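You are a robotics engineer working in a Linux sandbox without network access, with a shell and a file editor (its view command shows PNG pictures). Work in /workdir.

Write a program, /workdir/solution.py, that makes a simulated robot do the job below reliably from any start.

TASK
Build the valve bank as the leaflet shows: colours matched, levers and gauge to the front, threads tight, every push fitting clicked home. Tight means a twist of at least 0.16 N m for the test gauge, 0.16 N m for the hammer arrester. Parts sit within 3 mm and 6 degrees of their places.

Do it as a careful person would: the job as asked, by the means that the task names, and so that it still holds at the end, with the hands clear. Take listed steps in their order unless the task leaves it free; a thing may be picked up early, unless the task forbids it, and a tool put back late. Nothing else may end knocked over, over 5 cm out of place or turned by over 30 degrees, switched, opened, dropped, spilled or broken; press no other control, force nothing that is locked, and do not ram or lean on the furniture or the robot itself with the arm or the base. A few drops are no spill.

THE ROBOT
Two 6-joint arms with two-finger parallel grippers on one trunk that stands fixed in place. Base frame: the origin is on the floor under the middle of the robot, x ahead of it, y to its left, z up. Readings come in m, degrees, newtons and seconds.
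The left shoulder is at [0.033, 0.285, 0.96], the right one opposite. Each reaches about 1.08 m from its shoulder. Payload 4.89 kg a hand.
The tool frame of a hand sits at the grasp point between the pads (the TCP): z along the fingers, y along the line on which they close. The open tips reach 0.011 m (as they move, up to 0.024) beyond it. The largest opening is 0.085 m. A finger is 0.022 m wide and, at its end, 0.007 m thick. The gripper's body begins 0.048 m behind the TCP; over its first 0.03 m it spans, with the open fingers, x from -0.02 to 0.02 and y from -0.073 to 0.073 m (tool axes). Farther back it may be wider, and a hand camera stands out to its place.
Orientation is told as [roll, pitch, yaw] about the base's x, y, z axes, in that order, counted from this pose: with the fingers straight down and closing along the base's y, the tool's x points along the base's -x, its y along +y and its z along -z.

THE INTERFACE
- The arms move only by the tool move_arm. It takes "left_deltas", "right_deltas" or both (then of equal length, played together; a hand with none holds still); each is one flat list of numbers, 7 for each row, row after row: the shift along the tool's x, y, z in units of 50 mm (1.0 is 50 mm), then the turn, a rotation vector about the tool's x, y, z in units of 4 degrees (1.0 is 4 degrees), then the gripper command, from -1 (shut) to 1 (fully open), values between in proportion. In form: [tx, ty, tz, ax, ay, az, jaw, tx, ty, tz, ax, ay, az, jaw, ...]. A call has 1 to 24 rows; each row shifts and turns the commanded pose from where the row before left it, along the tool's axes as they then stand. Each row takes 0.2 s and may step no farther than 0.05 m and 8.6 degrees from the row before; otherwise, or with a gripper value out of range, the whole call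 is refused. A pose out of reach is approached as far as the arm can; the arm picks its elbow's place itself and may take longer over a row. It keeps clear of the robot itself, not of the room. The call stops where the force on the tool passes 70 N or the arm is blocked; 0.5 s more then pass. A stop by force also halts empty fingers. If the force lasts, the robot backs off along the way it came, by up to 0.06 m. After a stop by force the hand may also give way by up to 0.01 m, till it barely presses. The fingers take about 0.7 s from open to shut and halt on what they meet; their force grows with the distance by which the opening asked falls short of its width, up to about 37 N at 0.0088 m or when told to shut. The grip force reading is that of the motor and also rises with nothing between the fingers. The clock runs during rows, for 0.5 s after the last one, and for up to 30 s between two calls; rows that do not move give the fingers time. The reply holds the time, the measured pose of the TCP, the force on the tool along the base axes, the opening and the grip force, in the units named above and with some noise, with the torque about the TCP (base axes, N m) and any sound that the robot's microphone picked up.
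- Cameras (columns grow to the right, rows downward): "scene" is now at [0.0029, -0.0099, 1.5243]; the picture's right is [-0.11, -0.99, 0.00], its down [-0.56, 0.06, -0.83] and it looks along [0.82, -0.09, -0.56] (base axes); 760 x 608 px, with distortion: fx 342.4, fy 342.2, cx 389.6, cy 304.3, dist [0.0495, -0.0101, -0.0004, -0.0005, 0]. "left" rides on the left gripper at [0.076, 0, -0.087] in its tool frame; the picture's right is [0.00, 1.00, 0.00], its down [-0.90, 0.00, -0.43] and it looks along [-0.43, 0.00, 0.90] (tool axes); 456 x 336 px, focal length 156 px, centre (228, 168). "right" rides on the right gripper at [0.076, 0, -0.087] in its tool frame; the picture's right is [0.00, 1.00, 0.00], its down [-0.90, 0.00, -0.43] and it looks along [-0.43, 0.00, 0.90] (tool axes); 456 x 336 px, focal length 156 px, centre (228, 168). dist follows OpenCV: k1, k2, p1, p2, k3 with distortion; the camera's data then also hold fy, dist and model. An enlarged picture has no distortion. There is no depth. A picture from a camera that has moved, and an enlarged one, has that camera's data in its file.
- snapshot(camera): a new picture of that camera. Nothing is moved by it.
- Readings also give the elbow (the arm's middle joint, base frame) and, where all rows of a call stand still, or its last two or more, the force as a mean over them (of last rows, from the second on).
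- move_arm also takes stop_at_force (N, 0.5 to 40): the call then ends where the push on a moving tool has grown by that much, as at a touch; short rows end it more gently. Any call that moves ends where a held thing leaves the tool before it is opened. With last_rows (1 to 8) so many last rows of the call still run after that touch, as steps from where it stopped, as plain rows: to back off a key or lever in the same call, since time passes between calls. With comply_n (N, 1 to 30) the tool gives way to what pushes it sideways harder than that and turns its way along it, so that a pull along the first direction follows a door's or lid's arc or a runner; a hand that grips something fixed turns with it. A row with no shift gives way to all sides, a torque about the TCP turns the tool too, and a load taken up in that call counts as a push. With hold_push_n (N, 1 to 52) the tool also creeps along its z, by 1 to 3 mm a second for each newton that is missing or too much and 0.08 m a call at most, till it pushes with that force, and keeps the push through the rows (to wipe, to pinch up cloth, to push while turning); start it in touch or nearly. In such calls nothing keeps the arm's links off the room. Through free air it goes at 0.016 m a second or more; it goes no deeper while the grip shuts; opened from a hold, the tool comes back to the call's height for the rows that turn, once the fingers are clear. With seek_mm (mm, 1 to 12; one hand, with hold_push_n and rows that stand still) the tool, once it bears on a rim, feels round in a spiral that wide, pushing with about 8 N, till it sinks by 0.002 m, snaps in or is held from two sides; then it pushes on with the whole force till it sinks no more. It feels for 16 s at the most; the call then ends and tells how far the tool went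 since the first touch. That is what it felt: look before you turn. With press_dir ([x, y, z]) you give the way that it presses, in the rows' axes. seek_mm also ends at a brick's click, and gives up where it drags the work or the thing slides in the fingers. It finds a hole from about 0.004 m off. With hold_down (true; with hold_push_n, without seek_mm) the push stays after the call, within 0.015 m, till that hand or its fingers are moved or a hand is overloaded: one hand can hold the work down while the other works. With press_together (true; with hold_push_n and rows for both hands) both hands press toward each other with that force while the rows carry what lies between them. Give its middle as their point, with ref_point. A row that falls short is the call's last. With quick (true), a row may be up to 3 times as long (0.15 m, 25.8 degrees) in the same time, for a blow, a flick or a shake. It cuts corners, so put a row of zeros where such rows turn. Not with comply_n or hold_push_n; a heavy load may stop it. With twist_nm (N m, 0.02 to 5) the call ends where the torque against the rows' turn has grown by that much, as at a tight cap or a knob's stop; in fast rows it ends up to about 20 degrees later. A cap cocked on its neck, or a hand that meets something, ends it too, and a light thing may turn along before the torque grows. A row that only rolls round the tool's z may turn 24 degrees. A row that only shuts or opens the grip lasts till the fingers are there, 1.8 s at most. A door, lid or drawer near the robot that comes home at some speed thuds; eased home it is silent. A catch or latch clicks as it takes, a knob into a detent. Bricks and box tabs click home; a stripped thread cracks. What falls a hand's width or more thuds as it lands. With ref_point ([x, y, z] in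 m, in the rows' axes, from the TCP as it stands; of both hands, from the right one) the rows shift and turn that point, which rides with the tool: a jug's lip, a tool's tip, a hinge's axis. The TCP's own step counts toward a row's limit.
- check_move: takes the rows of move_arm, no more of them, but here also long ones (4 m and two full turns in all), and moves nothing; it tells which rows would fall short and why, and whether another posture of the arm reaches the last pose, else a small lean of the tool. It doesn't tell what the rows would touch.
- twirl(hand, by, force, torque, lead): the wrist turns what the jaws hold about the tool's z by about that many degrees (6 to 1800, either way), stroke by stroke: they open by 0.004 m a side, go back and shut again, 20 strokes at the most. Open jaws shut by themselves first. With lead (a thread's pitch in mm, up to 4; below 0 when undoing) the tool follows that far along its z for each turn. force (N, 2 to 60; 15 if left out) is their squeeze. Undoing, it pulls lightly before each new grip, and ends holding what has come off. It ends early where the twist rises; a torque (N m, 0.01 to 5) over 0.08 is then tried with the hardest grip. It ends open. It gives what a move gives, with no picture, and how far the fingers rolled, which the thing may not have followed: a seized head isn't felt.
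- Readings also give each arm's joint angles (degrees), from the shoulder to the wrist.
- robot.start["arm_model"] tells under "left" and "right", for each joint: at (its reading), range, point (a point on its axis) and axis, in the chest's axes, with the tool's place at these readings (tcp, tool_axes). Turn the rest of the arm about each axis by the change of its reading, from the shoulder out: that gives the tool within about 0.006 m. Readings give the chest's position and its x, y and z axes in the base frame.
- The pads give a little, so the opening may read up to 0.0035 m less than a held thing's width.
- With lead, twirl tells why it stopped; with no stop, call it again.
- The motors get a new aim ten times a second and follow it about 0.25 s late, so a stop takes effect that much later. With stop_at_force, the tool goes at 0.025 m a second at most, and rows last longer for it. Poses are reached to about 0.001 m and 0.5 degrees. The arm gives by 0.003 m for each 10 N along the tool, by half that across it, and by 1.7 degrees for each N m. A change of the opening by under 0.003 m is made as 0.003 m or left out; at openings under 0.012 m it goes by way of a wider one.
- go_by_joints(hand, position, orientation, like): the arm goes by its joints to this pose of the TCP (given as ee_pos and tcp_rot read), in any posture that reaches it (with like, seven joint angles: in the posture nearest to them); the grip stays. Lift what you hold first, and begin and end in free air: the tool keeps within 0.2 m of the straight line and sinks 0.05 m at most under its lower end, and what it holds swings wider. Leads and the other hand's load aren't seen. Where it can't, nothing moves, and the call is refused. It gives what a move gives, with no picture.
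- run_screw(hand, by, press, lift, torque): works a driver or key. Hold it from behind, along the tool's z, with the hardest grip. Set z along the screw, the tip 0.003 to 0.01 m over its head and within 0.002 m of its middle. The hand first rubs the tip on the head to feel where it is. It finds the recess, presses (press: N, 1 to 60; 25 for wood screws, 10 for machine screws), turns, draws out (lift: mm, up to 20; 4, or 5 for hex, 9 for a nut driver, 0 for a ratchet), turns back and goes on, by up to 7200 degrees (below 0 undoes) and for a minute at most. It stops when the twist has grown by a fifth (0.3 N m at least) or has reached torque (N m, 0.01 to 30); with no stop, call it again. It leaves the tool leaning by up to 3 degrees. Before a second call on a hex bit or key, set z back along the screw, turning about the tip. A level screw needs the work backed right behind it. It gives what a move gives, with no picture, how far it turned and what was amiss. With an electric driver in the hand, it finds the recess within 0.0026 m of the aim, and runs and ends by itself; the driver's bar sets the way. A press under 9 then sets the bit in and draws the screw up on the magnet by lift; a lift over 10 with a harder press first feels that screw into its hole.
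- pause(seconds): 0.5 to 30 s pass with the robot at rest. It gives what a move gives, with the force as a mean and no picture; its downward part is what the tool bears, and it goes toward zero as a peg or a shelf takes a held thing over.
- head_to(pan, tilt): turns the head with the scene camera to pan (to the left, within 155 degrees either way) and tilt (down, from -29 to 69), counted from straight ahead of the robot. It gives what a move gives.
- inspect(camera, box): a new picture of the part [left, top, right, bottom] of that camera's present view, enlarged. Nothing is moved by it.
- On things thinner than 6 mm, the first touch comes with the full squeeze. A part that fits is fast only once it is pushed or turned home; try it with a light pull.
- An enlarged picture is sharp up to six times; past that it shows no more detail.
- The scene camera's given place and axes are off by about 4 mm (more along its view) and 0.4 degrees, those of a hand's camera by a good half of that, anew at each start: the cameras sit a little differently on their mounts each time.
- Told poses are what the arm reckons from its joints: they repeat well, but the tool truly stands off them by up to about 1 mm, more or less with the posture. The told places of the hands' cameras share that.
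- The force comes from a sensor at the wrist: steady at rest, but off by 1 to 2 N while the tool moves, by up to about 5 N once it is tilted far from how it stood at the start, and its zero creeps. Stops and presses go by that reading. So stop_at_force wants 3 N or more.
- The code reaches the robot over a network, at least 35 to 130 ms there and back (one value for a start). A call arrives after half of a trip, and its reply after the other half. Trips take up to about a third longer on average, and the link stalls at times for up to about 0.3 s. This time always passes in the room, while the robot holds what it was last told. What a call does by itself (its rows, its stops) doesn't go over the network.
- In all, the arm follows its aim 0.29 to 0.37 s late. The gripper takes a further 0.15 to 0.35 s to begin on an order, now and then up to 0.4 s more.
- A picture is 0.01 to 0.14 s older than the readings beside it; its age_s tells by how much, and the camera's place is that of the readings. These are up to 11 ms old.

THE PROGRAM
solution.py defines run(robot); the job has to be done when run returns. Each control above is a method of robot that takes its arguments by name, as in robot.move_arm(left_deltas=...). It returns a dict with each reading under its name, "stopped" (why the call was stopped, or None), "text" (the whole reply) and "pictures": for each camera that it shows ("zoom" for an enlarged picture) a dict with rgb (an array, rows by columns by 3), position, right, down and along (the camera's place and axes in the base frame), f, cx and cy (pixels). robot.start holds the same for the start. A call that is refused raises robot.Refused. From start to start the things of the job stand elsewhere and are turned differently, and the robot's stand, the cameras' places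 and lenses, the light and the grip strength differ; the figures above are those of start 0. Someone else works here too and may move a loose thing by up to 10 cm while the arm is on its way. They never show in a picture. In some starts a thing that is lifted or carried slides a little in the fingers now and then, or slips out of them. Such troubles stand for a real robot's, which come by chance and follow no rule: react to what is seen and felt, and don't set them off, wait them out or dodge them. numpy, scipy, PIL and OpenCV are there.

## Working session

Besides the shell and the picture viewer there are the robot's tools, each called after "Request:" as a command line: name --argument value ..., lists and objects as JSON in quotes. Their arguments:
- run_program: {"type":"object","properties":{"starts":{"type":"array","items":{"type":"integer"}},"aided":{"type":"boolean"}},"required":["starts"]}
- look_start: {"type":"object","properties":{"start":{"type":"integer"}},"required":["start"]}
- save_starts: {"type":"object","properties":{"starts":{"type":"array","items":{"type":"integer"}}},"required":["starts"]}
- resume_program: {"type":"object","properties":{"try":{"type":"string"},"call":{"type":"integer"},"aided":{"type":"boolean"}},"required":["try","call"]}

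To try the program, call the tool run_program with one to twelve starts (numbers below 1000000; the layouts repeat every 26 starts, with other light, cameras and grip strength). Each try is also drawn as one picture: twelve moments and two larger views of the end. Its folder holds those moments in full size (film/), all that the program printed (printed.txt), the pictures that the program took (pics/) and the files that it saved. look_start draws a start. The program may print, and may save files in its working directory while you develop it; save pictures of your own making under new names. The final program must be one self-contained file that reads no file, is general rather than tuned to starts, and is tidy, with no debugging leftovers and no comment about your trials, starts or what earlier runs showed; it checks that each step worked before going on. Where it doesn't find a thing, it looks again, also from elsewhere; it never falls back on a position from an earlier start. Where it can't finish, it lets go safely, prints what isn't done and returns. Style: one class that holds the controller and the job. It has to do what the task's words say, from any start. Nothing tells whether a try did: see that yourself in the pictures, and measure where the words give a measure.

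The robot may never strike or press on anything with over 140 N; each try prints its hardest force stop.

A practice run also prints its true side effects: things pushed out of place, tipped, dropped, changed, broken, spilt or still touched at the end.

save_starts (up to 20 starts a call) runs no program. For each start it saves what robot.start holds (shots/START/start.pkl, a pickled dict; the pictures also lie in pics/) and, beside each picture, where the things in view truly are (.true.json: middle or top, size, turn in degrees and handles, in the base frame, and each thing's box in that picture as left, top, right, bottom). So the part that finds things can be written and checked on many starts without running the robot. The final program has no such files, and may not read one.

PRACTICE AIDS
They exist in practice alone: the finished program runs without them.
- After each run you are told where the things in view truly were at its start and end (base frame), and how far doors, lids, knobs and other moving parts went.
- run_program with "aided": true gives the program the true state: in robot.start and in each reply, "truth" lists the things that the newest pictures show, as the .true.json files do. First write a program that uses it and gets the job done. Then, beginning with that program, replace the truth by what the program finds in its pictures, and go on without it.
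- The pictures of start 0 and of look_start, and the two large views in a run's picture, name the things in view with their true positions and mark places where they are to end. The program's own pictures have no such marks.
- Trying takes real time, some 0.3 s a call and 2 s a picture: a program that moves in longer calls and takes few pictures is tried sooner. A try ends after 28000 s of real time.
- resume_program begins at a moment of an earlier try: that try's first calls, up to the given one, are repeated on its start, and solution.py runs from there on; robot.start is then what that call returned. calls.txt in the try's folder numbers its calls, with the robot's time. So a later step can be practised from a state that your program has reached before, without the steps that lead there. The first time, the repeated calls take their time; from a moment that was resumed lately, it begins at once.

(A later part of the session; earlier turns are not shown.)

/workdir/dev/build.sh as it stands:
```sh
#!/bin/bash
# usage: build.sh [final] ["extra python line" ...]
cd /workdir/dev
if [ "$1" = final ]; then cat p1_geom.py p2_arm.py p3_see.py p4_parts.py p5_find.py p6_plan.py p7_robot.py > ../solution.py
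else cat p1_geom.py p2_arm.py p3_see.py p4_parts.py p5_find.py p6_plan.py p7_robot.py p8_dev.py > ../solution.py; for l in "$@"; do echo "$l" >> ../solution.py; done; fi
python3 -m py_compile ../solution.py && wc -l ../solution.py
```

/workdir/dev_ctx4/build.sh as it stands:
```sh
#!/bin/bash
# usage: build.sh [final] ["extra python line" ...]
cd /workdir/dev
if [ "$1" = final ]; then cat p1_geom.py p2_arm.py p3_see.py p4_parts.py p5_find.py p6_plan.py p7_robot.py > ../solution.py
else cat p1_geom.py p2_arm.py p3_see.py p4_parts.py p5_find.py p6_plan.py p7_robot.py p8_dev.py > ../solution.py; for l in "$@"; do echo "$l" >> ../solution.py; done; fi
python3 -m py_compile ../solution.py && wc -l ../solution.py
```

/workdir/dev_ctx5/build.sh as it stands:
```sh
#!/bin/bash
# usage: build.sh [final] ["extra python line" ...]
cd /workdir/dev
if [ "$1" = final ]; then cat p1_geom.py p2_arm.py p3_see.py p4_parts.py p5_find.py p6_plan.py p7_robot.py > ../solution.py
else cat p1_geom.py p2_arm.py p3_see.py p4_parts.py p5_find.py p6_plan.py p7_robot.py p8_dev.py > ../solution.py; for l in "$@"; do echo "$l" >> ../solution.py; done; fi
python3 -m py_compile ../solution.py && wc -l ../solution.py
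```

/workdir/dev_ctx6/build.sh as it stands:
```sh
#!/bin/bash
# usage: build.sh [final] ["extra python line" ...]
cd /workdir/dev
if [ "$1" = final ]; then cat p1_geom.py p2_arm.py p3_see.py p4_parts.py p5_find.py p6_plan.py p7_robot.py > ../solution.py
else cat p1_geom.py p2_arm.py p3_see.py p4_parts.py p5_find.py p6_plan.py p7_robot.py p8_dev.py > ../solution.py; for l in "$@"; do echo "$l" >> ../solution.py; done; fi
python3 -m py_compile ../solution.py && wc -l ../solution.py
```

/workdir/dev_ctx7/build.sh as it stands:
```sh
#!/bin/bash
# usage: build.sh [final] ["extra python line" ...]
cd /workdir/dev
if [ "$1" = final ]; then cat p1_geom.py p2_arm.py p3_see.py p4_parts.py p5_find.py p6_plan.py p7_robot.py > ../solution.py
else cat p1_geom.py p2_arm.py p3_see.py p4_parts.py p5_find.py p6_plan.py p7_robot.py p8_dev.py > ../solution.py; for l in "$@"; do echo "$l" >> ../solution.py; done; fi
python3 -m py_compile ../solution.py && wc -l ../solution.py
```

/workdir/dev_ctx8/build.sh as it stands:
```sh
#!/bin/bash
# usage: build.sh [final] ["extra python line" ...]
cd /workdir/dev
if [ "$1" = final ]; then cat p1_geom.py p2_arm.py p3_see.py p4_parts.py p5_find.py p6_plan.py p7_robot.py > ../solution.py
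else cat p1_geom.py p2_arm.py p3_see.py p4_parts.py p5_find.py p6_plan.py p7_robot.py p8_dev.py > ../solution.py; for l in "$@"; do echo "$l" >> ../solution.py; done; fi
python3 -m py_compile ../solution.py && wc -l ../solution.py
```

```bash
cd /workdir/dev; cat p6_plan.py
```

```text
# ---------------------------------------------------------------- room for the arms

CRUISE = 0.1  # the least height over the table at which an empty hand travels
CARRY = 0.04  # the same for a hand with a part, which so has little way to fall
STANDOFF = 0.045  # how far back a hand waits before it goes in to grasp
HOVER = 0.03  # how far over its seat a part is looked at


def room(hand, pose, opening, things, held=None, enough=0.012):
    """The gaps that a hand, its arm and what it holds leave to the table and to each of some things."""
    bodies = [(gripper(round(opening / MM)), pose)] + ([(held.body, pose @ inverse(held.grasp.pose))] if held else [])
    middles, radii = arm_spheres(hand, pose)
    gaps = [min((middles[:, 2] - radii).min(), *(carry(p, body.corners)[:, 2].min() for body, p in bodies)) - TABLE]
    for thing in things:
        if thing.name in HANDS:
            others, sizes = arm_spheres(thing.name, thing.pose)
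            least = (np.linalg.norm(middles[:, None] - others, axis=2) - radii[:, None] - sizes).min() - 0.02
        elif (middles[:, 2] - radii).min() < thing.pose[2, 3] + 2 * thing.body.half.max() + enough:
            least = (clearance(thing.body, carry(inverse(thing.pose), middles)) - radii).min()
        else:
            least = enough
        gaps.append(min(least, *(gap(body, p, thing.body, thing.pose, enough) for body, p in bodies)))
    return np.minimum(gaps, enough)


def crowding(gaps):
    """What it costs to work with these gaps."""
    return np.inf if gaps.min() < 0.8 * MM else 3 * (np.maximum(0, 1 - gaps / (8 * MM)) ** 2).sum()


def strain(hand, *poses):
    """What it costs to reach all these poses, which is more near the arm's limits."""
    slack = np.min([posture(hand, pose).slack for pose in poses], axis=0)
    return np.where(slack < 5, np.inf, 2 * np.maximum(0, 1 - slack / 30) ** 2)[()]


def low_way(hand, start, goal, gaps, margin):
    """A way that passes low over each thing in its course and climbs only where it has to."""
    poses = [start] + route(hand, start, goal, 0.02)
    rises = []
    for pose in poses:
        least = CARRY - gaps(pose, things=[], enough=np.inf)[0]
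        rises.append(next((up for up in least + np.arange(0, 0.3, 0.01) if gaps(shift(z=up) @ pose).min() >= margin), least))
    rises[0], rises[-1] = max(0, rises[0]), max(0, rises[-1])
    spots = np.array(poses)[:, :3, 3]
    apart = np.linalg.norm(spots[:, None, :2] - spots[:, :2], axis=2)
    heights = (spots[:, 2] + rises - 2 * np.maximum(0, apart - 0.02)).max(1)
    stations = [start] + [shift(z=z - pose[2, 3]) @ pose for pose, z in zip(poses, heights)] + [goal]
    legs = [line(a, b, 0.025, 8) for a, b in zip(stations, stations[1:])]
    return sum(legs[:-1], []) + legs[-2][-1:] + legs[-1] + [goal]


def high_ways(hand, start, goal, gaps):
    """Ways that go up, across and down, the lower ones first. They rest at their corners."""
    def raised(pose, rise, inward):
        lowest = pose[2, 3] - gaps(pose, things=[], enough=np.inf)[0]
        up = max(0, max(lowest + CRUISE, min(start[2, 3], goal[2, 3])) + rise - pose[2, 3])
        return frame(up * (Z + inward * unit((shoulder(hand) - pose[:3, 3]) * [1, 1, 0]))) @ pose

    leaving, arriving = ([pose @ shift(z=-back) for back in (0, 0.08)] for pose in (start, goal))
    for rise, first, last, inward in itertools.product((0, 0.03, 0.06, 0.1, 0.14, 0.19, 0.25, 0.32), leaving, arriving, (0, 0.5, 1.2)):
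        stations = [start, first, raised(first, rise, inward), raised(last, rise, inward), last, goal]
        legs = [route(hand, a, b) for a, b in zip(stations, stations[1:]) if not np.allclose(a, b)]
        yield [pose for leg in legs for pose in leg + leg[-1:]] + [goal]


def way_to(hand, start, goal, opening, things, held=None):
    """The lowest clear way from one tool pose to another, as a list of poses, or None."""
    for margin in (0.02, 0.012):
        gaps = functools.partial(room, hand, opening=opening, things=things, held=held, enough=margin)
        needed = np.minimum(gaps(start), gaps(goal)) - 1.5 * MM
        for path in itertools.chain([low_way(hand, start, goal, gaps, margin)] if held else [], high_ways(hand, start, goal, gaps)):
            if posture(hand, np.array(path)).slack.min() > min(2, posture(hand, start).slack - 2):
                halves = [frame((a[:3, 3] + b[:3, 3]) / 2, b[:3, :3]) for a, b in zip([start] + path, path)]
                if all((gaps(pose) >= needed).all() for pose in path + halves):
                    return path
    return None


def lookouts(hand, mount, spot, things):
    """Two tool poses from which a hand's camera sees a spot well, one from each side, or fewer."""
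    away, poses = unit((spot - shoulder(hand)) * [1, 1, 0]), []
    marks = spot + 0.012 * np.vstack([np.eye(3), -np.eye(3)[:2]])
    for side in (-1, 1):
        options = []
        for tilt, distance, roll in itertools.product((0, 15, 30, 45), (0.11, 0.14, 0.18, 0.22), (60, 100, 25, 140)):
            z = away * np.sin(np.radians(tilt)) - Z * np.cos(np.radians(tilt))
            options.append((tilt / 30 + distance * 12 + abs(roll - 70) / 50, rolled(hand, spot - distance * z, z, side * roll)))
        least, best = np.inf, None
        for cost, pose in sorted(options, key=lambda option: option[0]):
            cost += strain(hand, pose)
            if cost < least and room(hand, pose, FULL_OPENING, things, enough=0.02).min() >= 0.02:
                eye = (pose @ mount)[:3, 3]
                hidden = [hides(t.body, carry(inverse(t.pose), marks), carry(inverse(t.pose), eye)) for t in things]
                cost += 4 * np.any(hidden, axis=0).mean()
                if cost < least:
                    least, best = cost, pose
        poses += [best] * (best is not None)
    return poses


# ---------------------------------------------------------------- grasps, and chains of them from table to seat

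def family(width, cost, heights, azimuths, tilts, depths=(0.016,), before=(np.eye(4),), aside=0):
    """Grasps as grasp_at gives them, with heights in mm, moved aside along the closing line and then by each of before."""
    return [Record(pose=at @ grasp_at(height * MM, azimuth, tilt, depth) @ shift(y=aside * np.sign(180 - azimuth)),
                   width=width * MM, cost=cost + 120 * (depth - depths[0]))
            for at, height, azimuth, tilt, depth in itertools.product(before, heights, azimuths, tilts, depths)]


def low_grasps(width, floor):
    """Grasps from above on a low round part, with the lowest corner of the pads at a height (mm) near its axis."""
    grasps = []
    for tilt in spread(0, 8, 16, 24, 30, 36, 42, 48, 56):
        slant = np.sin(np.radians(abs(tilt)))
        inset = min(11, 2.2 / max(slant, 0.01))
        pose = grasp_at((floor + inset * slant) * MM, 0, tilt, tip_reach(width * MM)) @ shift(x=np.sign(tilt) * (inset - 11) * MM)
        grasps.append(Record(pose=pose, width=width * MM, cost=0))
    return grasps


def spread(*angles):
    return sorted({sign * a for a in angles for sign in (-1, 1)})


@functools.lru_cache(maxsize=None)
def grasps_of(kind):
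    """The ways to hold a kind of part. For a round part only those at azimuth 0 are listed."""
    top, side, bottom = spread(0, 8, 16, 24, 32, 42), spread(60, 75, 90, 105, 120), spread(150, 180)
    if kind == "gauge":
        rim = [shift(z=0.0455) @ turn(X, a) for a in range(0, 360, 15)]
        grasps = (family(22, 0, [45.5], (90, 270), range(-135, 136, 15), (0.022, 0.03, 0.036))
                  + family(50, 0, [0], (0, 180), (45, 60, 75, 90, 105, 120, 135), (0.017, 0.020), rim))
    elif kind == "valve":
        along, across = [a + b for a in (0, 180) for b in (-18, 0, 18)], [a + b for a in (90, 270) for b in (-20, 0, 20)]
        grasps = (family(25.2, 0, [46], along, top) + family(27, 0.3, (12, 28), along, side + bottom)
                  + family(37.5, 0.8, [28], across, side, (0.013, 0.015), aside=5 * MM)
                  + family(37.5, 1.5, [42], across, top, aside=5 * MM)
                  + family(25.2, 1, [2], range(0, 360, 15), spread(90, 115), (0.016, 0.019)))
    elif kind == "arrester":
        grasps = (family(26.6, 0, [74], [0], top) + family(26.6, 0, (42, 52, 62), [0], side, (0.016, 0.020))
                  + family(26.6, 0.5, (33, 72, 80), [0], side, (0.016, 0.020)))
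    elif kind == "tube":
        grasps = family(16, 0, [58], [0], top) + family(16, 0.3, (15, 26, 37), [0], side, (0.019, 0.021))
    elif kind == "stop":
        grasps = low_grasps(25.3, 6) + family(25.3, 1, [10], [0], side + bottom, (0.018,))
    else:
        grasps = low_grasps(25.1, 2.5) + family(25.1, 1, [11], [0], side, (0.018,))
    if kind in ("valve", "tube", "stop", "cover"):
        length = 2 * body_of(kind).half[2]
        ends = [shift(z=length / 2) @ turn(Z, a) @ turn(X, 90) for a in (range(0, 360, 15) if kind == "valve" else [0])]
        grasps += family(length / MM, 2.5, [0], [0], spread(90), [tip_reach(length) - 0.006], ends)
    return [g for g in grasps if all(gap(gripper(round(g.width / MM) + 4), g.pose @ shift(z=-back), body_of(kind), np.eye(4), 0) == 0
                                     for back in (0, 0.012, 0.024))]


@functools.lru_cache(maxsize=None)
def symmetries(kind, step):
    """The turns that leave a kind of part as it is."""
    turns = [np.eye(4)] if has_front(kind) else [turn(Z, a) for a in range(0, 360, step)]
    if kind in ("tube", "cover"):
        turns += [end_for_end(body_of(kind)) @ t for t in turns]
    return np.array(turns)


def cheapest(options, extra, count):
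    """The few options with the least cost, after adding an extra that is slow to work out."""
    chosen = []
    for option in sorted(options, key=lambda o: o.cost):
        if option.cost >= (chosen[-1].cost if len(chosen) == count else np.inf):
            break
        option.cost += extra(option)
        if option.cost < np.inf:
            chosen = sorted(chosen + [option], key=lambda o: o.cost)[:count]
    return chosen


def wound(seat, tool, degrees):
    """A tool pose turned clockwise about a seat's axis."""
    return seat.pose @ turn(Z, -degrees) @ inverse(seat.pose) @ tool


def stances(hand, grasp, thing, purpose):
    """The ways in which an arm can reach a grasp on a part, either where it lies or in its seat."""
    twins = symmetries(kind_of(thing.name), 15)
    tools = thing.pose @ twins @ grasp.pose
    lean = np.degrees(np.arccos(np.clip(-tools[:, 2, 2], -1, 1)))
    usable = lean <= {"pick": 62, "push": 45, "screw": 20}[purpose]
    if not usable.any():
        return []
    twins, tools, lean = twins[usable], tools[usable], lean[usable]
    if purpose == "pick":
        reached = [tools @ shift(z=-STANDOFF), shift(z=STANDOFF) @ tools]
    else:
        reached = [shift(z=thing.travel + HOVER) @ tools]
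        reached += [wound(thing, tools, degrees) for degrees in range(10, 191, 10) if purpose == "screw"]
    costs = lean / 2 if purpose == "screw" else (lean / 35) ** 2
    costs = costs + strain(hand, tools, *reached) + abs(posture(hand, tools).roll) / 400
    return [Record(hand=hand, grasp=grasp, twin=twin, tool=tool, cost=cost, back=-tool[:3, 2] if purpose == "pick" else Z)
            for twin, tool, cost in zip(twins, tools, costs) if cost < np.inf]


def picks_of(part):
    return [s for hand in HANDS for grasp in grasps_of(kind_of(part.name)) for s in stances(hand, grasp, part, "pick")]


def tightness(stance, things):
    """What the things round a stance add to its cost. Chooses how far the fingers open there."""
    least, width = np.inf, stance.grasp.width
    shut = crowding(room(stance.hand, stance.tool, width, things))
    for extra in (0.018, 0.012, 0.007) if shut < np.inf else ():
        gaps = np.min([room(stance.hand, frame(stance.back * way) @ stance.tool, width + extra, things)
                       for way in (0, 0.02, STANDOFF)], axis=0)
        cost = (shut + crowding(gaps)) / 2 + 60 * (0.018 - extra)
        if cost < least:
            least, stance.opening = cost, width + extra
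        if crowding(gaps) < shut + 0.3:
            break
    return least


def easiest(options, things):
    """The stance that costs least among the things round it, or None."""
    return next(iter(cheapest(options, lambda stance: tightness(stance, things), 1)), None)


def hindrances(part, fixed, loose):
    """The places of the loose things that are in the way of the best grasp on a part, the worst first."""
    stance, others = easiest(picks_of(part), fixed), [thing for thing in loose if thing is not part]
    if stance is None:
        return []
    gaps = np.min([room(stance.hand, frame(way * stance.back) @ stance.tool, stance.opening, others)[1:]
                   for way in (0, 0.02, STANDOFF)], axis=0)
    return [middle_of(others[i]) for i in np.argsort(gaps) if gaps[i] < 5 * MM]


def set_downs(hand, part, site, things):
    """The stances in which a held part comes to rest on the freest spots in front of the manifold."""
    spots = carry(site, [(x, y, 0) for x in (-0.14, -0.12) for y in np.arange(-0.45, 0.45, 0.03)])
    free = np.min([clearance(t.body, carry(inverse(t.pose), spots + 0.01 * Z)) for t in things], axis=0)
    costs = 60 * np.maximum(0, 0.07 - free) + 4 * abs(spots[:, 1] - 0.08 * SIDE[hand])
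    rests, options = resting_poses(part.name), []
    if part.name in PORTS:  # these can't stand on their stems; if need be they are let go nearly flat
        rests = [(turn(Y, tilt) @ turn(Z, roll), range(0, 360, 15)) for tilt in (90, 58) for roll in range(0, 360, 180)]
    for spot, (rank, (rest, headings)) in itertools.product(np.argsort(costs)[:3], enumerate(rests)):
        poses = np.array([frame(spots[spot]) @ turn(Z, h) @ frame(-carry(rest, part.body.middle)) @ rest for h in headings])
        for pose in grounded(part.body, poses, [], 0):
            for stance in stances(hand, part.grasp, placed(part.name, part.body, pose), "pick"):
                stance.cost += costs[spot] + 3 * rank + 2 * pose[0, 2]
                stance.tool = shift(z=MM) @ stance.tool
                options.append(stance)
    return options


def meeting(kind, giver, given, taken, site, things):
    """Where and how the other hand best takes a part over, or None. Given and taken are the two grasps."""
    pairs = []
    for twin in symmetries(kind, 45):
        relative = inverse(given.pose) @ twin @ taken.pose
        apart = angle(relative[:3, 2], Z)
        if apart > 55:
            pairs.append(Record(twin=twin, relative=relative, cost=(max(0, apart - 90) / 60) ** 2))

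    def squeeze(pair):
        giving, taking = (gripper(round(g.width / MM) + 14) for g in (given, taken))
        return crowding(np.array([min(gap(giving, np.eye(4), taking, pair.relative @ shift(z=back), 0.008)
                                      for back in (0, -0.02, -0.045))]))

    places = [(shift(site[0] + ahead, 0, TABLE + height) @ turn(Y, -pitch) @ turn(Z, swivel), 20 * (height - 0.06 - ahead - 0.1))
              for pitch, swivel, ahead, height in itertools.product((0, 25, 50, 75), spread(0, 25, 50), (-0.1, -0.12, -0.14), (0.06, 0.085, 0.12, 0.18, 0.26))] if pairs else []
    held = Record(body=body_of(kind), grasp=given)

    def reach(pair):
        inner = aimed(carry(inverse(given.pose), [0, 0, 0.03]), Z + pair.relative[:3, 2] + 0.01 * X, Z - pair.relative[:3, 2])
        tools = np.array([p for p, _ in places]) @ aimed(np.zeros(3), -Z, -SIDE[giver] * Y) @ inverse(inner)
        takers = tools @ pair.relative
        costs = (strain(giver, tools, tools @ shift(z=-0.06)) + strain(other(giver), takers, takers @ shift(z=-0.07))
                 + [cost for _, cost in places])
        options = [Record(tool=tool, taker=taker, cost=cost) for tool, taker, cost in zip(tools, takers, costs)]

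        def cramped(option):
            giving = placed(giver, gripper(round(given.width / MM)), option.tool)
            clear = (room(giver, option.tool, given.width + 0.014, things, held, 0.02).min() >= 0.02
                     and room(other(giver), option.taker, taken.width + 0.014, things, None, 0.02).min() >= 0.02
                     and room(other(giver), option.taker, taken.width, [giving]).min() > 0)
            return 0 if clear else np.inf

        pair.place = next(iter(cheapest(options, cramped, 1)), None)
        return pair.place.cost if pair.place else np.inf

    return next(iter(cheapest(cheapest(pairs, squeeze, 3), reach, 1)), None)


def plan_chain(starts, seat, site, things):
    """The cheapest chain of grasps that brings a part to its seat, handing it over where need be, or None.
    A start is a stance to pick it up by, or just the hand and grasp that hold it. Each later link has
    its hand and grasp, the meeting at which it begins and the link before it; the last has its stance."""
    kind, toll = kind_of(seat.name), 9
    relays = [g for g in grasps_of(kind) if abs(g.pose[2, 2]) < 0.55 and g.cost < 0.4 and g.width < 0.03][::3]
    queue, order, settled, endings, givers = [], itertools.count(), set(), {}, [0] * 4

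    def still_to_pay(hand, grasp):
        if (hand, id(grasp)) not in endings:
            endings[hand, id(grasp)] = stances(hand, grasp, seat, seat.joint)
        return min([s.cost for s in endings[hand, id(grasp)]], default=toll)

    def price(grasp):
        failures = sum(f.width == grasp.width and not differ(f.pose, grasp.pose, 0.01, 25) for f in seat.failed_grasps)
        return grasp.cost + 4 * max(0, failures - 1)

    def queue_up(step, link, ahead):
        if link.cost + ahead < np.inf:
            heapq.heappush(queue, (link.cost + ahead, next(order), step, link))

    for start in starts:
        link = Record(hand=start.hand, grasp=start.grasp, cost=start.cost + price(start.grasp), before=None, pick=start)
        queue_up("pick" if hasattr(start, "tool") else "hold", link, still_to_pay(link.hand, link.grasp))
    while queue:
        _, _, step, link = heapq.heappop(queue)
        key = link.hand, id(link.grasp)
        if step == "done":
            return link
        if step == "seat":
            link.cost += tightness(link.stance, things)
            queue_up("done", link, 0)
        elif key in settled:
            continue
        elif step == "hold":
            settled.add(key)
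            for stance in endings[key]:
                queue_up("seat", Record(**{**vars(link), "cost": link.cost + stance.cost, "stance": stance}), 0)
            depth = len(links_of(link))
            if givers[depth] < (0, 24, 12, 0)[depth]:
                givers[depth] += 1
                queue_up("give", Record(hand=link.hand, grasp=None, cost=link.cost, giver=link), toll)
        elif step == "give":
            taker = other(link.hand)
            for grasp in grasps_of(kind):
                if still_to_pay(taker, grasp) < toll or not link.giver.before and any(grasp is g for g in relays):
                    queue_up("meet", Record(hand=taker, grasp=grasp, cost=link.cost + toll + price(grasp), before=link.giver),
                             still_to_pay(taker, grasp))
        else:
            if step == "pick":
                link.cost += tightness(link.pick, things)
            else:
                link.meeting = meeting(kind, link.before.hand, link.before.grasp, link.grasp, site, things)
                link.cost += link.meeting.cost if link.meeting else np.inf
            queue_up("hold", link, still_to_pay(link.hand, link.grasp))
    return None


def links_of(link):
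    return links_of(link.before) + [link] if link else []
```

```bash
cd /workdir/dev; ./build.sh
```

```text
2204 ../solution.py
```

Request:
run_program --starts '[162,169,170,171,172,173,174,175,176,177,178,179]'

```text
start 162: the program ran to its end; ended at 1284 s after 678 calls; force stops 0; side effects: none; picture: runs/036_start162/film.png
truly, at the start (base frame, m): collet cover middle [0.916, -0.237, 0.747], turned 48.0 degrees; collet cover middle [0.96, -0.389, 0.747], turned -102.0 degrees; collet cover middle [0.942, -0.014, 0.747], turned -48.0 degrees; red handled valve middle [0.932, 0.256, 0.782], turned -99.0 degrees; red line tube middle [0.884, 0.365, 0.791], turned -99.0 degrees; end stop middle [0.716, -0.093, 0.753], turned 127.0 degrees; blue handled valve middle [0.648, 0.213, 0.752], turned 8.0 degrees; blue line tube middle [1.023, 0.343, 0.791], turned -99.0 degrees; end stop middle [0.768, -0.442, 0.753], turned -51.0 degrees; green handled valve middle [0.971, 0.248, 0.766], turned 146.0 degrees; green line tube middle [0.815, 0.376, 0.791], turned -99.0 degrees; end stop middle [0.73, -0.579, 0.753], turned -48.0 degrees; yellow handled valve middle [0.843, 0.241, 0.766], turned -158.0 degrees; yellow line tube middle [0.953, 0.354, 0.791], turned -99.0 degrees; end stop middle [0.705, -0.196, 0.753], turned -155.0 degrees; test gauge middle [0.829, -0.315, 0.765], turned 160.0 degrees
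truly, at the end (base frame, m): collet cover middle [0.82, -0.031, 0.857], turned 67.0 degrees; collet cover middle [0.82, -0.15, 0.857], turned 56.0 degrees; collet cover middle [0.82, -0.09, 0.857], turned -58.0 degrees; collet cover middle [0.82, 0.03, 0.857], turned -46.0 degrees; red handled valve middle [0.815, 0.03, 0.822], turned -90.0 degrees; red line tube middle [0.82, 0.03, 0.87], turned -123.0 degrees; end stop middle [0.82, -0.09, 0.903], turned 124.0 degrees; blue handled valve middle [0.815, -0.03, 0.822], turned -90.0 degrees; blue line tube middle [0.82, -0.03, 0.87], turned -110.0 degrees; end stop middle [0.82, -0.03, 0.903], turned -26.0 degrees; green handled valve middle [0.815, -0.09, 0.822], turned -90.0 degrees; green line tube middle [0.82, -0.09, 0.87], turned -138.0 degrees; end stop middle [0.82, 0.03, 0.903], turned -3.0 degrees; yellow handled valve middle [0.815, -0.15, 0.822], turned -90.0 degrees; yellow line tube middle [0.82, -0.15, 0.87], turned -139.0 degrees; end stop middle [0.82, -0.15, 0.903], turned -148.0 degrees
The valve bank is built.
calls 678 clock 1283.9 real 1881

start 169: the program ran to its end; ended at 1362 s after 728 calls; force stops 0; side effects: none; picture: runs/036_start169/film.png
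truly, at the start (base frame, m): collet cover middle [0.666, -0.121, 0.747], turned 22.0 degrees; collet cover middle [0.667, -0.227, 0.747], turned 81.0 degrees; collet cover middle [0.73, -0.257, 0.747], turned -102.0 degrees; collet cover middle [0.892, -0.5, 0.747], turned -33.0 degrees; red handled valve middle [0.916, 0.379, 0.766], turned -73.0 degrees; red line tube middle [0.881, 0.467, 0.791], turned -105.0 degrees; end stop middle [0.909, -0.066, 0.753], turned 71.0 degrees; blue handled valve middle [0.633, 0.326, 0.752], turned -104.0 degrees; blue line tube middle [1.016, 0.43, 0.791], turned -105.0 degrees; end stop middle [0.752, -0.321, 0.753], turned 157.0 degrees; green handled valve middle [0.984, 0.335, 0.782], turned -105.0 degrees; green line tube middle [0.814, 0.486, 0.791], turned -105.0 degrees; end stop middle [0.791, -0.385, 0.753], turned -33.0 degrees; yellow handled valve middle [0.85, 0.372, 0.782], turned -105.0 degrees; yellow line tube middle [0.949, 0.449, 0.791], turned -105.0 degrees; end stop middle [0.696, -0.514, 0.753], turned 57.0 degrees
truly, at the end (base frame, m): collet cover middle [0.821, 0.13, 0.857], turned 17.0 degrees; collet cover middle [0.821, -0.049, 0.857], turned 102.0 degrees; collet cover middle [0.821, 0.01, 0.857], turned -65.0 degrees; collet cover middle [0.821, 0.07, 0.857], turned 21.0 degrees; red handled valve middle [0.815, 0.13, 0.822], turned -90.0 degrees; red line tube middle [0.821, 0.13, 0.87], turned -128.0 degrees; end stop middle [0.821, 0.01, 0.903], turned 19.0 degrees; blue handled valve middle [0.815, 0.07, 0.822], turned -90.0 degrees; blue line tube middle [0.821, 0.07, 0.87], turned -123.0 degrees; end stop middle [0.821, -0.05, 0.903], turned -178.0 degrees; green handled valve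 middle [0.815, 0.01, 0.822], turned -90.0 degrees; green line tube middle [0.82, 0.01, 0.87], turned -142.0 degrees; end stop middle [0.821, 0.13, 0.903], turned -4.0 degrees; yellow handled valve middle [0.815, -0.05, 0.822], turned -93.0 degrees; yellow line tube middle [0.821, -0.05, 0.87], turned -145.0 degrees; end stop middle [0.821, 0.07, 0.903], turned 130.0 degrees
Trying again, as the stop slipped out of the fingers.
The valve bank is built.
calls 728 clock 1361.5 real 1912

start 170: the program ran to its end; ended at 1411 s after 769 calls; force stops 0; side effects: none; picture: runs/036_start170/film.png
truly, at the start (base frame, m): collet cover middle [0.976, -0.348, 0.747], turned 88.0 degrees; collet cover middle [0.939, -0.227, 0.747], turned 85.0 degrees; collet cover middle [0.806, -0.58, 0.747], turned 16.0 degrees; collet cover middle [0.732, -0.508, 0.747], turned 47.0 degrees; red handled valve middle [0.855, 0.22, 0.782], turned -82.0 degrees; red line tube middle [0.778, 0.311, 0.791], turned -82.0 degrees; end stop middle [0.795, -0.424, 0.753], turned -165.0 degrees; blue handled valve middle [0.663, 0.19, 0.752], turned 7.0 degrees; blue line tube middle [0.917, 0.329, 0.791], turned -82.0 degrees; end stop middle [0.908, -0.29, 0.753], turned 15.0 degrees; green handled valve middle [0.925, 0.23, 0.782], turned -82.0 degrees; green line tube middle [0.709, 0.301, 0.791], turned -82.0 degrees; end stop middle [1.051, -0.345, 0.753], turned 113.0 degrees; yellow handled valve middle [0.786, 0.211, 0.782], turned -82.0 degrees; yellow line tube middle [0.847, 0.32, 0.791], turned -82.0 degrees; end stop middle [0.928, -0.604, 0.753], turned -153.0 degrees
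truly, at the end (base frame, m): collet cover middle [0.819, -0.14, 0.857], turned 141.0 degrees; collet cover middle [0.82, -0.08, 0.857], turned 75.0 degrees; collet cover middle [0.82, -0.02, 0.857], turned 75.0 degrees; collet cover middle [0.82, -0.2, 0.857], turned 90.0 degrees; red handled valve middle [0.815, -0.02, 0.822], turned -90.0 degrees; red line tube middle [0.82, -0.02, 0.87], turned -107.0 degrees; end stop middle [0.82, -0.14, 0.903], turned -145.0 degrees; blue handled valve middle [0.815, -0.08, 0.822], turned -90.0 degrees; blue line tube middle [0.82, -0.08, 0.87], turned -109.0 degrees; end stop middle [0.82, -0.02, 0.903], turned 9.0 degrees; green handled valve middle [0.815, -0.14, 0.822], turned -90.0 degrees; green line tube middle [0.82, -0.14, 0.87], turned -105.0 degrees; end stop middle [0.82, -0.2, 0.903], turned 108.0 degrees; yellow handled valve middle [0.815, -0.2, 0.822], turned -90.0 degrees; yellow line tube middle [0.82, -0.2, 0.87], turned -121.0 degrees; end stop middle [0.82, -0.08, 0.903], turned -123.0 degrees
Trying again, as the green valve slipped out of the fingers.
Trying again, as the blue valve slipped out of the fingers.
Trying again, as the blue valve slipped out of the fingers.
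The valve bank is built.
calls 769 clock 1410.6 real 1999

start 171: the program ran to its end; ended at 1398 s after 742 calls; force stops 0; side effects: none; picture: runs/036_start171/film.png
truly, at the start (base frame, m): collet cover middle [0.719, -0.155, 0.747], turned -70.0 degrees; collet cover middle [1.06, -0.084, 0.747], turned -141.0 degrees; collet cover middle [0.736, -0.502, 0.747], turned -169.0 degrees; collet cover middle [0.651, -0.256, 0.747], turned 40.0 degrees; red handled valve middle [0.793, 0.349, 0.767], turned -24.0 degrees; red line tube middle [0.753, 0.446, 0.791], turned -92.0 degrees; end stop middle [0.794, -0.488, 0.753], turned 15.0 degrees; blue handled valve middle [0.656, 0.372, 0.766], turned 121.0 degrees; blue line tube middle [0.893, 0.441, 0.791], turned -92.0 degrees; end stop middle [0.708, -0.283, 0.753], turned -167.0 degrees; green handled valve middle [0.864, 0.339, 0.766], turned -51.0 degrees; green line tube middle [0.683, 0.449, 0.791], turned -92.0 degrees; end stop middle [0.734, -0.339, 0.753], turned 93.0 degrees; yellow handled valve middle [0.745, 0.346, 0.782], turned -92.0 degrees; yellow line tube middle [0.823, 0.444, 0.791], turned -92.0 degrees; end stop middle [0.97, -0.414, 0.753], turned 126.0 degrees
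truly, at the end (base frame, m): collet cover middle [0.82, 0.069, 0.857], turned -75.0 degrees; collet cover middle [0.819, -0.05, 0.857], turned -176.0 degrees; collet cover middle [0.82, 0.01, 0.857], turned -105.0 degrees; collet cover middle [0.821, 0.13, 0.857], turned 51.0 degrees; red handled valve middle [0.815, 0.13, 0.822], turned -90.0 degrees; red line tube middle [0.82, 0.13, 0.87], turned -120.0 degrees; end stop middle [0.82, 0.01, 0.903], turned 38.0 degrees; blue handled valve middle [0.815, 0.07, 0.822], turned -90.0 degrees; blue line tube middle [0.82, 0.07, 0.87], turned -123.0 degrees; end stop middle [0.82, -0.05, 0.903], turned -157.0 degrees; green handled valve middle [0.815, 0.01, 0.822], turned -90.0 degrees; green line tube middle [0.82, 0.01, 0.87], turned -120.0 degrees; end stop middle [0.82, 0.07, 0.903], turned 125.0 degrees; yellow handled valve middle [0.815, -0.05, 0.822], turned -90.0 degrees; yellow line tube middle [0.82, -0.05, 0.87], turned -136.0 degrees; end stop middle [0.82, 0.13, 0.903], turned 163.0 degrees
Trying again, as the red valve slipped out of the fingers.
The valve bank is built.
calls 742 clock 1397.8 real 1981

start 172: the program ran to its end; ended at 1262 s after 667 calls; force stops 0; side effects: none; picture: runs/036_start172/film.png
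truly, at the start (base frame, m): collet cover middle [0.711, 0.103, 0.747], turned -100.0 degrees; collet cover middle [0.685, -0.433, 0.747], turned 110.0 degrees; collet cover middle [0.721, -0.067, 0.747], turned 1.0 degrees; collet cover middle [0.934, 0.006, 0.747], turned -163.0 degrees; red handled valve middle [0.841, 0.305, 0.782], turned -81.0 degrees; red line tube middle [0.762, 0.394, 0.791], turned -81.0 degrees; end stop middle [1.097, -0.326, 0.753], turned 158.0 degrees; blue handled valve middle [0.654, 0.271, 0.755], turned -161.0 degrees; blue line tube middle [0.9, 0.416, 0.791], turned -81.0 degrees; end stop middle [0.686, -0.128, 0.753], turned -161.0 degrees; green handled valve middle [0.908, 0.352, 0.766], turned 76.0 degrees; green line tube middle [0.693, 0.384, 0.791], turned -81.0 degrees; end stop middle [0.716, -0.377, 0.753], turned -140.0 degrees; yellow handled valve middle [0.772, 0.295, 0.782], turned -81.0 degrees; yellow line tube middle [0.831, 0.405, 0.791], turned -81.0 degrees; end stop middle [1.035, -0.48, 0.753], turned -156.0 degrees
truly, at the end (base frame, m): collet cover middle [0.82, 0.08, 0.857], turned -77.0 degrees; collet cover middle [0.82, -0.101, 0.857], turned 150.0 degrees; collet cover middle [0.82, 0.02, 0.857], turned -14.0 degrees; collet cover middle [0.82, -0.041, 0.857], turned -164.0 degrees; red handled valve middle [0.815, 0.08, 0.822], turned -91.0 degrees; red line tube middle [0.82, 0.08, 0.87], turned -108.0 degrees; end stop middle [0.82, 0.02, 0.903], turned 159.0 degrees; blue handled valve middle [0.815, 0.02, 0.822], turned -90.0 degrees; blue line tube middle [0.82, 0.02, 0.87], turned -103.0 degrees; end stop middle [0.821, -0.04, 0.903], turned -160.0 degrees; green handled valve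 middle [0.815, -0.04, 0.822], turned -90.0 degrees; green line tube middle [0.82, -0.04, 0.87], turned -127.0 degrees; end stop middle [0.82, -0.1, 0.903], turned -118.0 degrees; yellow handled valve middle [0.815, -0.1, 0.822], turned -90.0 degrees; yellow line tube middle [0.82, -0.1, 0.87], turned -123.0 degrees; end stop middle [0.82, 0.08, 0.903], turned -108.0 degrees
The valve bank is built.
calls 667 clock 1261.6 real 1774

start 173: the program ran to its end; ended at 1140 s after 635 calls; force stops 0; side effects: none; picture: runs/036_start173/film.png
truly, at the start (base frame, m): collet cover middle [0.67, -0.043, 0.747], turned -43.0 degrees; collet cover middle [0.753, -0.494, 0.747], turned 148.0 degrees; collet cover middle [0.762, -0.565, 0.747], turned 72.0 degrees; collet cover middle [0.839, -0.351, 0.747], turned -153.0 degrees; red handled valve middle [0.844, 0.251, 0.782], turned -98.0 degrees; red line tube middle [0.793, 0.359, 0.791], turned -98.0 degrees; end stop middle [0.711, -0.213, 0.753], turned -45.0 degrees; blue handled valve middle [0.705, 0.27, 0.782], turned -98.0 degrees; blue line tube middle [0.932, 0.34, 0.791], turned -98.0 degrees; end stop middle [0.738, -0.349, 0.753], turned -22.0 degrees; green handled valve middle [0.913, 0.242, 0.782], turned -98.0 degrees; green line tube middle [0.724, 0.368, 0.791], turned -98.0 degrees; end stop middle [0.705, -0.267, 0.753], turned -8.0 degrees; yellow handled valve middle [0.774, 0.261, 0.782], turned -98.0 degrees; yellow line tube middle [0.862, 0.35, 0.791], turned -98.0 degrees; end stop middle [0.68, -0.514, 0.753], turned 89.0 degrees
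truly, at the end (base frame, m): collet cover middle [0.821, 0.03, 0.857], turned -49.0 degrees; collet cover middle [0.82, -0.15, 0.857], turned -165.0 degrees; collet cover middle [0.82, -0.03, 0.857], turned 133.0 degrees; collet cover middle [0.82, -0.09, 0.857], turned -97.0 degrees; red handled valve middle [0.815, 0.03, 0.822], turned -90.0 degrees; red line tube middle [0.82, 0.03, 0.87], turned -115.0 degrees; end stop middle [0.82, -0.09, 0.903], turned -27.0 degrees; blue handled valve middle [0.815, -0.03, 0.822], turned -90.0 degrees; blue line tube middle [0.82, -0.03, 0.87], turned -121.0 degrees; end stop middle [0.821, 0.03, 0.903], turned -1.0 degrees; green handled valve middle [0.815, -0.09, 0.822], turned -90.0 degrees; green line tube middle [0.82, -0.09, 0.87], turned -137.0 degrees; end stop middle [0.82, -0.15, 0.903], turned 2.0 degrees; yellow handled valve middle [0.815, -0.15, 0.822], turned -90.0 degrees; yellow line tube middle [0.82, -0.15, 0.87], turned -135.0 degrees; end stop middle [0.82, -0.03, 0.903], turned 118.0 degrees
The valve bank is built.
calls 635 clock 1139.5 real 1641

start 174: the program ran to its end; ended at 1263 s after 684 calls; force stops 0; side effects: none; picture: runs/036_start174/film.png
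truly, at the start (base frame, m): collet cover middle [0.639, -0.451, 0.747], turned 112.0 degrees; collet cover middle [0.898, -0.237, 0.747], turned -153.0 degrees; collet cover middle [0.988, -0.038, 0.747], turned 22.0 degrees; collet cover middle [0.683, -0.223, 0.747], turned -175.0 degrees; red handled valve middle [0.871, 0.287, 0.782], turned -104.0 degrees; red line tube middle [0.833, 0.4, 0.791], turned -104.0 degrees; end stop middle [0.931, -0.473, 0.753], turned -50.0 degrees; blue handled valve middle [0.735, 0.322, 0.782], turned -104.0 degrees; blue line tube middle [0.968, 0.365, 0.791], turned -104.0 degrees; end stop middle [0.677, -0.115, 0.753], turned 101.0 degrees; green handled valve middle [0.939, 0.27, 0.782], turned -104.0 degrees; green line tube middle [0.765, 0.418, 0.791], turned -104.0 degrees; end stop middle [0.762, -0.531, 0.753], turned 133.0 degrees; yellow handled valve middle [0.803, 0.305, 0.782], turned -104.0 degrees; yellow line tube middle [0.901, 0.383, 0.791], turned -104.0 degrees; end stop middle [0.75, -0.447, 0.753], turned 177.0 degrees
truly, at the end (base frame, m): collet cover middle [0.821, -0.1, 0.857], turned 156.0 degrees; collet cover middle [0.82, 0.021, 0.857], turned -107.0 degrees; collet cover middle [0.82, -0.04, 0.857], turned 38.0 degrees; collet cover middle [0.82, 0.08, 0.857], turned -161.0 degrees; red handled valve middle [0.815, 0.08, 0.822], turned -90.0 degrees; red line tube middle [0.82, 0.08, 0.87], turned -132.0 degrees; end stop middle [0.82, 0.08, 0.903], turned -8.0 degrees; blue handled valve middle [0.815, 0.02, 0.822], turned -90.0 degrees; blue line tube middle [0.82, 0.02, 0.87], turned -125.0 degrees; end stop middle [0.82, -0.1, 0.903], turned 104.0 degrees; green handled valve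 middle [0.815, -0.04, 0.822], turned -90.0 degrees; green line tube middle [0.82, -0.04, 0.87], turned -150.0 degrees; end stop middle [0.82, -0.04, 0.903], turned 169.0 degrees; yellow handled valve middle [0.815, -0.1, 0.822], turned -90.0 degrees; yellow line tube middle [0.82, -0.1, 0.87], turned -144.0 degrees; end stop middle [0.82, 0.02, 0.903], turned -152.0 degrees
The valve bank is built.
calls 684 clock 1262.8 real 1780

start 175: the program ran to its end; ended at 1160 s after 635 calls; force stops 0; side effects: none; picture: runs/036_start175/film.png
truly, at the start (base frame, m): collet cover middle [0.722, 0.003, 0.747], turned -141.0 degrees; collet cover middle [0.717, -0.153, 0.747], turned -85.0 degrees; collet cover middle [0.67, -0.535, 0.747], turned 168.0 degrees; collet cover middle [1.004, -0.224, 0.747], turned 135.0 degrees; red handled valve middle [0.829, 0.304, 0.782], turned -98.0 degrees; red line tube middle [0.779, 0.412, 0.791], turned -98.0 degrees; end stop middle [0.727, -0.084, 0.753], turned 173.0 degrees; blue handled valve middle [0.631, 0.357, 0.752], turned 60.0 degrees; blue line tube middle [0.918, 0.393, 0.791], turned -98.0 degrees; end stop middle [0.735, -0.355, 0.753], turned 25.0 degrees; green handled valve middle [0.899, 0.294, 0.782], turned -98.0 degrees; green line tube middle [0.709, 0.421, 0.791], turned -98.0 degrees; end stop middle [0.659, -0.16, 0.753], turned -160.0 degrees; yellow handled valve middle [0.76, 0.314, 0.782], turned -98.0 degrees; yellow line tube middle [0.848, 0.402, 0.791], turned -98.0 degrees; end stop middle [0.793, -0.387, 0.753], turned -128.0 degrees
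truly, at the end (base frame, m): collet cover middle [0.82, 0.08, 0.857], turned -144.0 degrees; collet cover middle [0.82, 0.02, 0.857], turned -59.0 degrees; collet cover middle [0.82, -0.041, 0.857], turned -134.0 degrees; collet cover middle [0.82, -0.1, 0.857], turned 159.0 degrees; red handled valve middle [0.815, 0.08, 0.822], turned -90.0 degrees; red line tube middle [0.82, 0.08, 0.87], turned -121.0 degrees; end stop middle [0.82, 0.02, 0.903], turned -177.0 degrees; blue handled valve middle [0.815, 0.02, 0.822], turned -90.0 degrees; blue line tube middle [0.82, 0.02, 0.87], turned -114.0 degrees; end stop middle [0.82, 0.08, 0.903], turned 65.0 degrees; green handled valve middle [0.815, -0.04, 0.822], turned -90.0 degrees; green line tube middle [0.82, -0.04, 0.87], turned -143.0 degrees; end stop middle [0.82, -0.04, 0.903], turned -156.0 degrees; yellow handled valve middle [0.815, -0.1, 0.822], turned -90.0 degrees; yellow line tube middle [0.82, -0.1, 0.87], turned -138.0 degrees; end stop middle [0.82, -0.1, 0.903], turned -104.0 degrees
The valve bank is built.
calls 635 clock 1160.3 real 1690

start 176: the program ran to its end; ended at 1379 s after 705 calls; force stops 0; side effects: none; picture: runs/036_start176/film.png
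truly, at the start (base frame, m): collet cover middle [0.792, -0.299, 0.747], turned 54.0 degrees; collet cover middle [0.709, -0.205, 0.747], turned 176.0 degrees; collet cover middle [0.709, -0.023, 0.747], turned -48.0 degrees; collet cover middle [0.89, -0.18, 0.747], turned 27.0 degrees; red handled valve middle [0.904, 0.322, 0.782], turned -79.0 degrees; red line tube middle [0.822, 0.408, 0.791], turned -79.0 degrees; end stop middle [0.656, -0.099, 0.753], turned -47.0 degrees; blue handled valve middle [0.709, 0.266, 0.752], turned -150.0 degrees; blue line tube middle [0.959, 0.434, 0.791], turned -79.0 degrees; end stop middle [0.65, -0.033, 0.753], turned 138.0 degrees; green handled valve middle [0.973, 0.335, 0.782], turned -79.0 degrees; green line tube middle [0.753, 0.395, 0.791], turned -79.0 degrees; end stop middle [0.848, -0.506, 0.753], turned -1.0 degrees; yellow handled valve middle [0.835, 0.309, 0.782], turned -79.0 degrees; yellow line tube middle [0.891, 0.421, 0.791], turned -79.0 degrees; end stop middle [0.655, -0.159, 0.753], turned -168.0 degrees
truly, at the end (base frame, m): collet cover middle [0.821, 0.019, 0.857], turned 134.0 degrees; collet cover middle [0.821, -0.04, 0.857], turned -158.0 degrees; collet cover middle [0.82, 0.079, 0.857], turned -49.0 degrees; collet cover middle [0.821, -0.1, 0.857], turned 22.0 degrees; red handled valve middle [0.815, 0.08, 0.822], turned -90.0 degrees; red line tube middle [0.82, 0.08, 0.87], turned -98.0 degrees; end stop middle [0.82, 0.08, 0.903], turned -34.0 degrees; blue handled valve middle [0.815, 0.02, 0.822], turned -90.0 degrees; blue line tube middle [0.82, 0.02, 0.87], turned -104.0 degrees; end stop middle [0.82, -0.04, 0.903], turned 130.0 degrees; green handled valve middle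 [0.815, -0.04, 0.822], turned -90.0 degrees; green line tube middle [0.82, -0.04, 0.87], turned -124.0 degrees; end stop middle [0.82, -0.1, 0.903], turned 74.0 degrees; yellow handled valve middle [0.815, -0.1, 0.822], turned -90.0 degrees; yellow line tube middle [0.82, -0.1, 0.87], turned -125.0 degrees; end stop middle [0.82, 0.02, 0.903], turned -151.0 degrees
Trying again, as the fingers did not shut properly on the cover.
Trying again, as the fingers met something at the cover.
Trying again, as the stop slipped out of the fingers.
The valve bank is built.
calls 705 clock 1379.1 real 1980

start 177: the program ran to its end; ended at 1208 s after 666 calls; force stops 0; side effects: none; picture: runs/036_start177/film.png
truly, at the start (base frame, m): collet cover middle [0.936, -0.369, 0.747], turned -33.0 degrees; collet cover middle [0.857, -0.507, 0.747], turned -42.0 degrees; collet cover middle [0.648, -0.337, 0.747], turned 156.0 degrees; collet cover middle [0.921, -0.218, 0.747], turned -30.0 degrees; red handled valve middle [0.84, 0.313, 0.782], turned -99.0 degrees; red line tube middle [0.791, 0.422, 0.791], turned -99.0 degrees; end stop middle [0.746, -0.369, 0.753], turned -64.0 degrees; blue handled valve middle [0.644, 0.368, 0.752], turned 145.0 degrees; blue line tube middle [0.93, 0.401, 0.791], turned -99.0 degrees; end stop middle [0.711, -0.123, 0.753], turned -6.0 degrees; green handled valve middle [0.909, 0.303, 0.782], turned -99.0 degrees; green line tube middle [0.722, 0.432, 0.791], turned -99.0 degrees; end stop middle [1.001, -0.363, 0.753], turned 138.0 degrees; yellow handled valve middle [0.771, 0.324, 0.782], turned -99.0 degrees; yellow line tube middle [0.86, 0.411, 0.791], turned -99.0 degrees; end stop middle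 [0.702, -0.261, 0.753], turned 74.0 degrees
truly, at the end (base frame, m): collet cover middle [0.82, 0.02, 0.857], turned 10.0 degrees; collet cover middle [0.821, 0.08, 0.857], turned 18.0 degrees; collet cover middle [0.821, -0.04, 0.857], turned -166.0 degrees; collet cover middle [0.82, -0.1, 0.857], turned -2.0 degrees; red handled valve middle [0.815, 0.08, 0.822], turned -90.0 degrees; red line tube middle [0.82, 0.08, 0.87], turned -129.0 degrees; end stop middle [0.82, 0.08, 0.903], turned -32.0 degrees; blue handled valve middle [0.815, 0.02, 0.822], turned -90.0 degrees; blue line tube middle [0.82, 0.02, 0.87], turned -127.0 degrees; end stop middle [0.82, -0.04, 0.903], turned 2.0 degrees; green handled valve middle [0.815, -0.04, 0.822], turned -90.0 degrees; green line tube middle [0.82, -0.04, 0.87], turned -147.0 degrees; end stop middle [0.82, -0.1, 0.903], turned 156.0 degrees; yellow handled valve middle [0.815, -0.1, 0.822], turned -90.0 degrees; yellow line tube middle [0.82, -0.1, 0.87], turned -141.0 degrees; end stop middle [0.82, 0.02, 0.903], turned 85.0 degrees
The valve bank is built.
calls 666 clock 1208.0 real 1699

start 178: the program ran to its end; ended at 1650 s after 803 calls; force stops 0; side effects: none; picture: runs/036_start178/film.png
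truly, at the start (base frame, m): collet cover middle [0.698, -0.257, 0.747], turned 121.0 degrees; collet cover middle [0.9, -0.046, 0.747], turned -114.0 degrees; collet cover middle [0.704, 0.117, 0.747], turned -44.0 degrees; collet cover middle [0.825, -0.244, 0.747], turned -38.0 degrees; red handled valve middle [0.877, 0.416, 0.766], turned 164.0 degrees; red line tube middle [0.809, 0.487, 0.791], turned -70.0 degrees; end stop middle [0.731, -0.165, 0.753], turned 92.0 degrees; blue handled valve middle [0.743, 0.372, 0.766], turned 5.0 degrees; blue line tube middle [0.941, 0.535, 0.791], turned -70.0 degrees; end stop middle [0.788, -0.442, 0.753], turned 176.0 degrees; green handled valve middle [0.97, 0.439, 0.782], turned -70.0 degrees; green line tube middle [0.744, 0.463, 0.791], turned -70.0 degrees; end stop middle [0.698, -0.046, 0.753], turned 127.0 degrees; yellow handled valve middle [0.839, 0.391, 0.782], turned -70.0 degrees; yellow line tube middle [0.875, 0.511, 0.791], turned -70.0 degrees; end stop middle [0.715, -0.401, 0.753], turned 96.0 degrees
truly, at the end (base frame, m): collet cover middle [0.821, 0.06, 0.857], turned 148.0 degrees; collet cover middle [0.819, 0.12, 0.857], turned -162.0 degrees; collet cover middle [0.819, 0.18, 0.857], turned -53.0 degrees; collet cover middle [0.82, 0.0, 0.857], turned -5.0 degrees; red handled valve middle [0.815, 0.18, 0.822], turned -90.0 degrees; red line tube middle [0.82, 0.18, 0.87], turned -100.0 degrees; end stop middle [0.82, 0.0, 0.903], turned 97.0 degrees; blue handled valve middle [0.815, 0.12, 0.822], turned -91.0 degrees; blue line tube middle [0.82, 0.12, 0.87], turned -94.0 degrees; end stop middle [0.82, 0.06, 0.903], turned -137.0 degrees; green handled valve middle [0.815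, 0.06, 0.822], turned -90.0 degrees; green line tube middle [0.82, 0.06, 0.87], turned -94.0 degrees; end stop middle [0.82, 0.18, 0.903], turned 140.0 degrees; yellow handled valve middle [0.815, 0.0, 0.822], turned -90.0 degrees; yellow line tube middle [0.82, 0.0, 0.87], turned -105.0 degrees; end stop middle [0.82, 0.12, 0.903], turned 130.0 degrees
Trying again, as the fingers did not shut properly on the cover.
The valve bank is built.
calls 803 clock 1649.8 real 2282

start 179: the program ran to its end; ended at 1468 s after 805 calls; force stops 0; side effects: none; picture: runs/036_start179/film.png
truly, at the start (base frame, m): collet cover middle [0.895, -0.158, 0.747], turned -180.0 degrees; collet cover middle [0.849, -0.539, 0.747], turned 51.0 degrees; collet cover middle [0.748, -0.497, 0.747], turned -145.0 degrees; collet cover middle [0.896, -0.013, 0.747], turned -143.0 degrees; red handled valve middle [0.848, 0.279, 0.767], turned -102.0 degrees; red line tube middle [0.813, 0.364, 0.791], turned -103.0 degrees; end stop middle [0.698, -0.151, 0.753], turned -129.0 degrees; blue handled valve middle [0.748, 0.304, 0.766], turned 21.0 degrees; blue line tube middle [0.949, 0.332, 0.791], turned -103.0 degrees; end stop middle [0.832, -0.588, 0.753], turned -102.0 degrees; green handled valve middle [0.921, 0.236, 0.782], turned -103.0 degrees; green line tube middle [0.745, 0.381, 0.791], turned -103.0 degrees; end stop middle [0.684, -0.263, 0.753], turned 83.0 degrees; yellow handled valve middle [0.785, 0.268, 0.782], turned -103.0 degrees; yellow line tube middle [0.881, 0.348, 0.791], turned -103.0 degrees; end stop middle [0.754, -0.55, 0.753], turned 33.0 degrees
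truly, at the end (base frame, m): collet cover middle [0.819, -0.15, 0.857], turned -64.0 degrees; collet cover middle [0.821, 0.03, 0.857], turned 74.0 degrees; collet cover middle [0.821, -0.03, 0.857], turned -80.0 degrees; collet cover middle [0.82, -0.09, 0.857], turned -169.0 degrees; red handled valve middle [0.815, 0.03, 0.822], turned -90.0 degrees; red line tube middle [0.82, 0.03, 0.87], turned -119.0 degrees; end stop middle [0.82, 0.03, 0.903], turned -106.0 degrees; blue handled valve middle [0.815, -0.03, 0.822], turned -91.0 degrees; blue line tube middle [0.821, -0.03, 0.871], turned -124.0 degrees; end stop middle [0.82, -0.09, 0.903], turned -60.0 degrees; green handled valve middle [0.815, -0.09, 0.822], turned -90.0 degrees; green line tube middle [0.82, -0.09, 0.87], turned -145.0 degrees; end stop middle [0.822, -0.029, 0.904], turned 98.0 degrees; yellow handled valve middle [0.815, -0.15, 0.822], turned -90.0 degrees; yellow line tube middle [0.82, -0.15, 0.87], turned -135.0 degrees; end stop middle [0.82, -0.15, 0.903], turned 68.0 degrees
Trying again, as the blue valve slipped out of the fingers.
Trying again, as the blue valve slipped out of the fingers.
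Trying again, as the cover landed on the rim of its seat.
Trying again, as the cover is no longer where it was.
Trying again, as the cover landed on the rim of its seat.
The valve bank is built.
calls 805 clock 1467.8 real 2145
```

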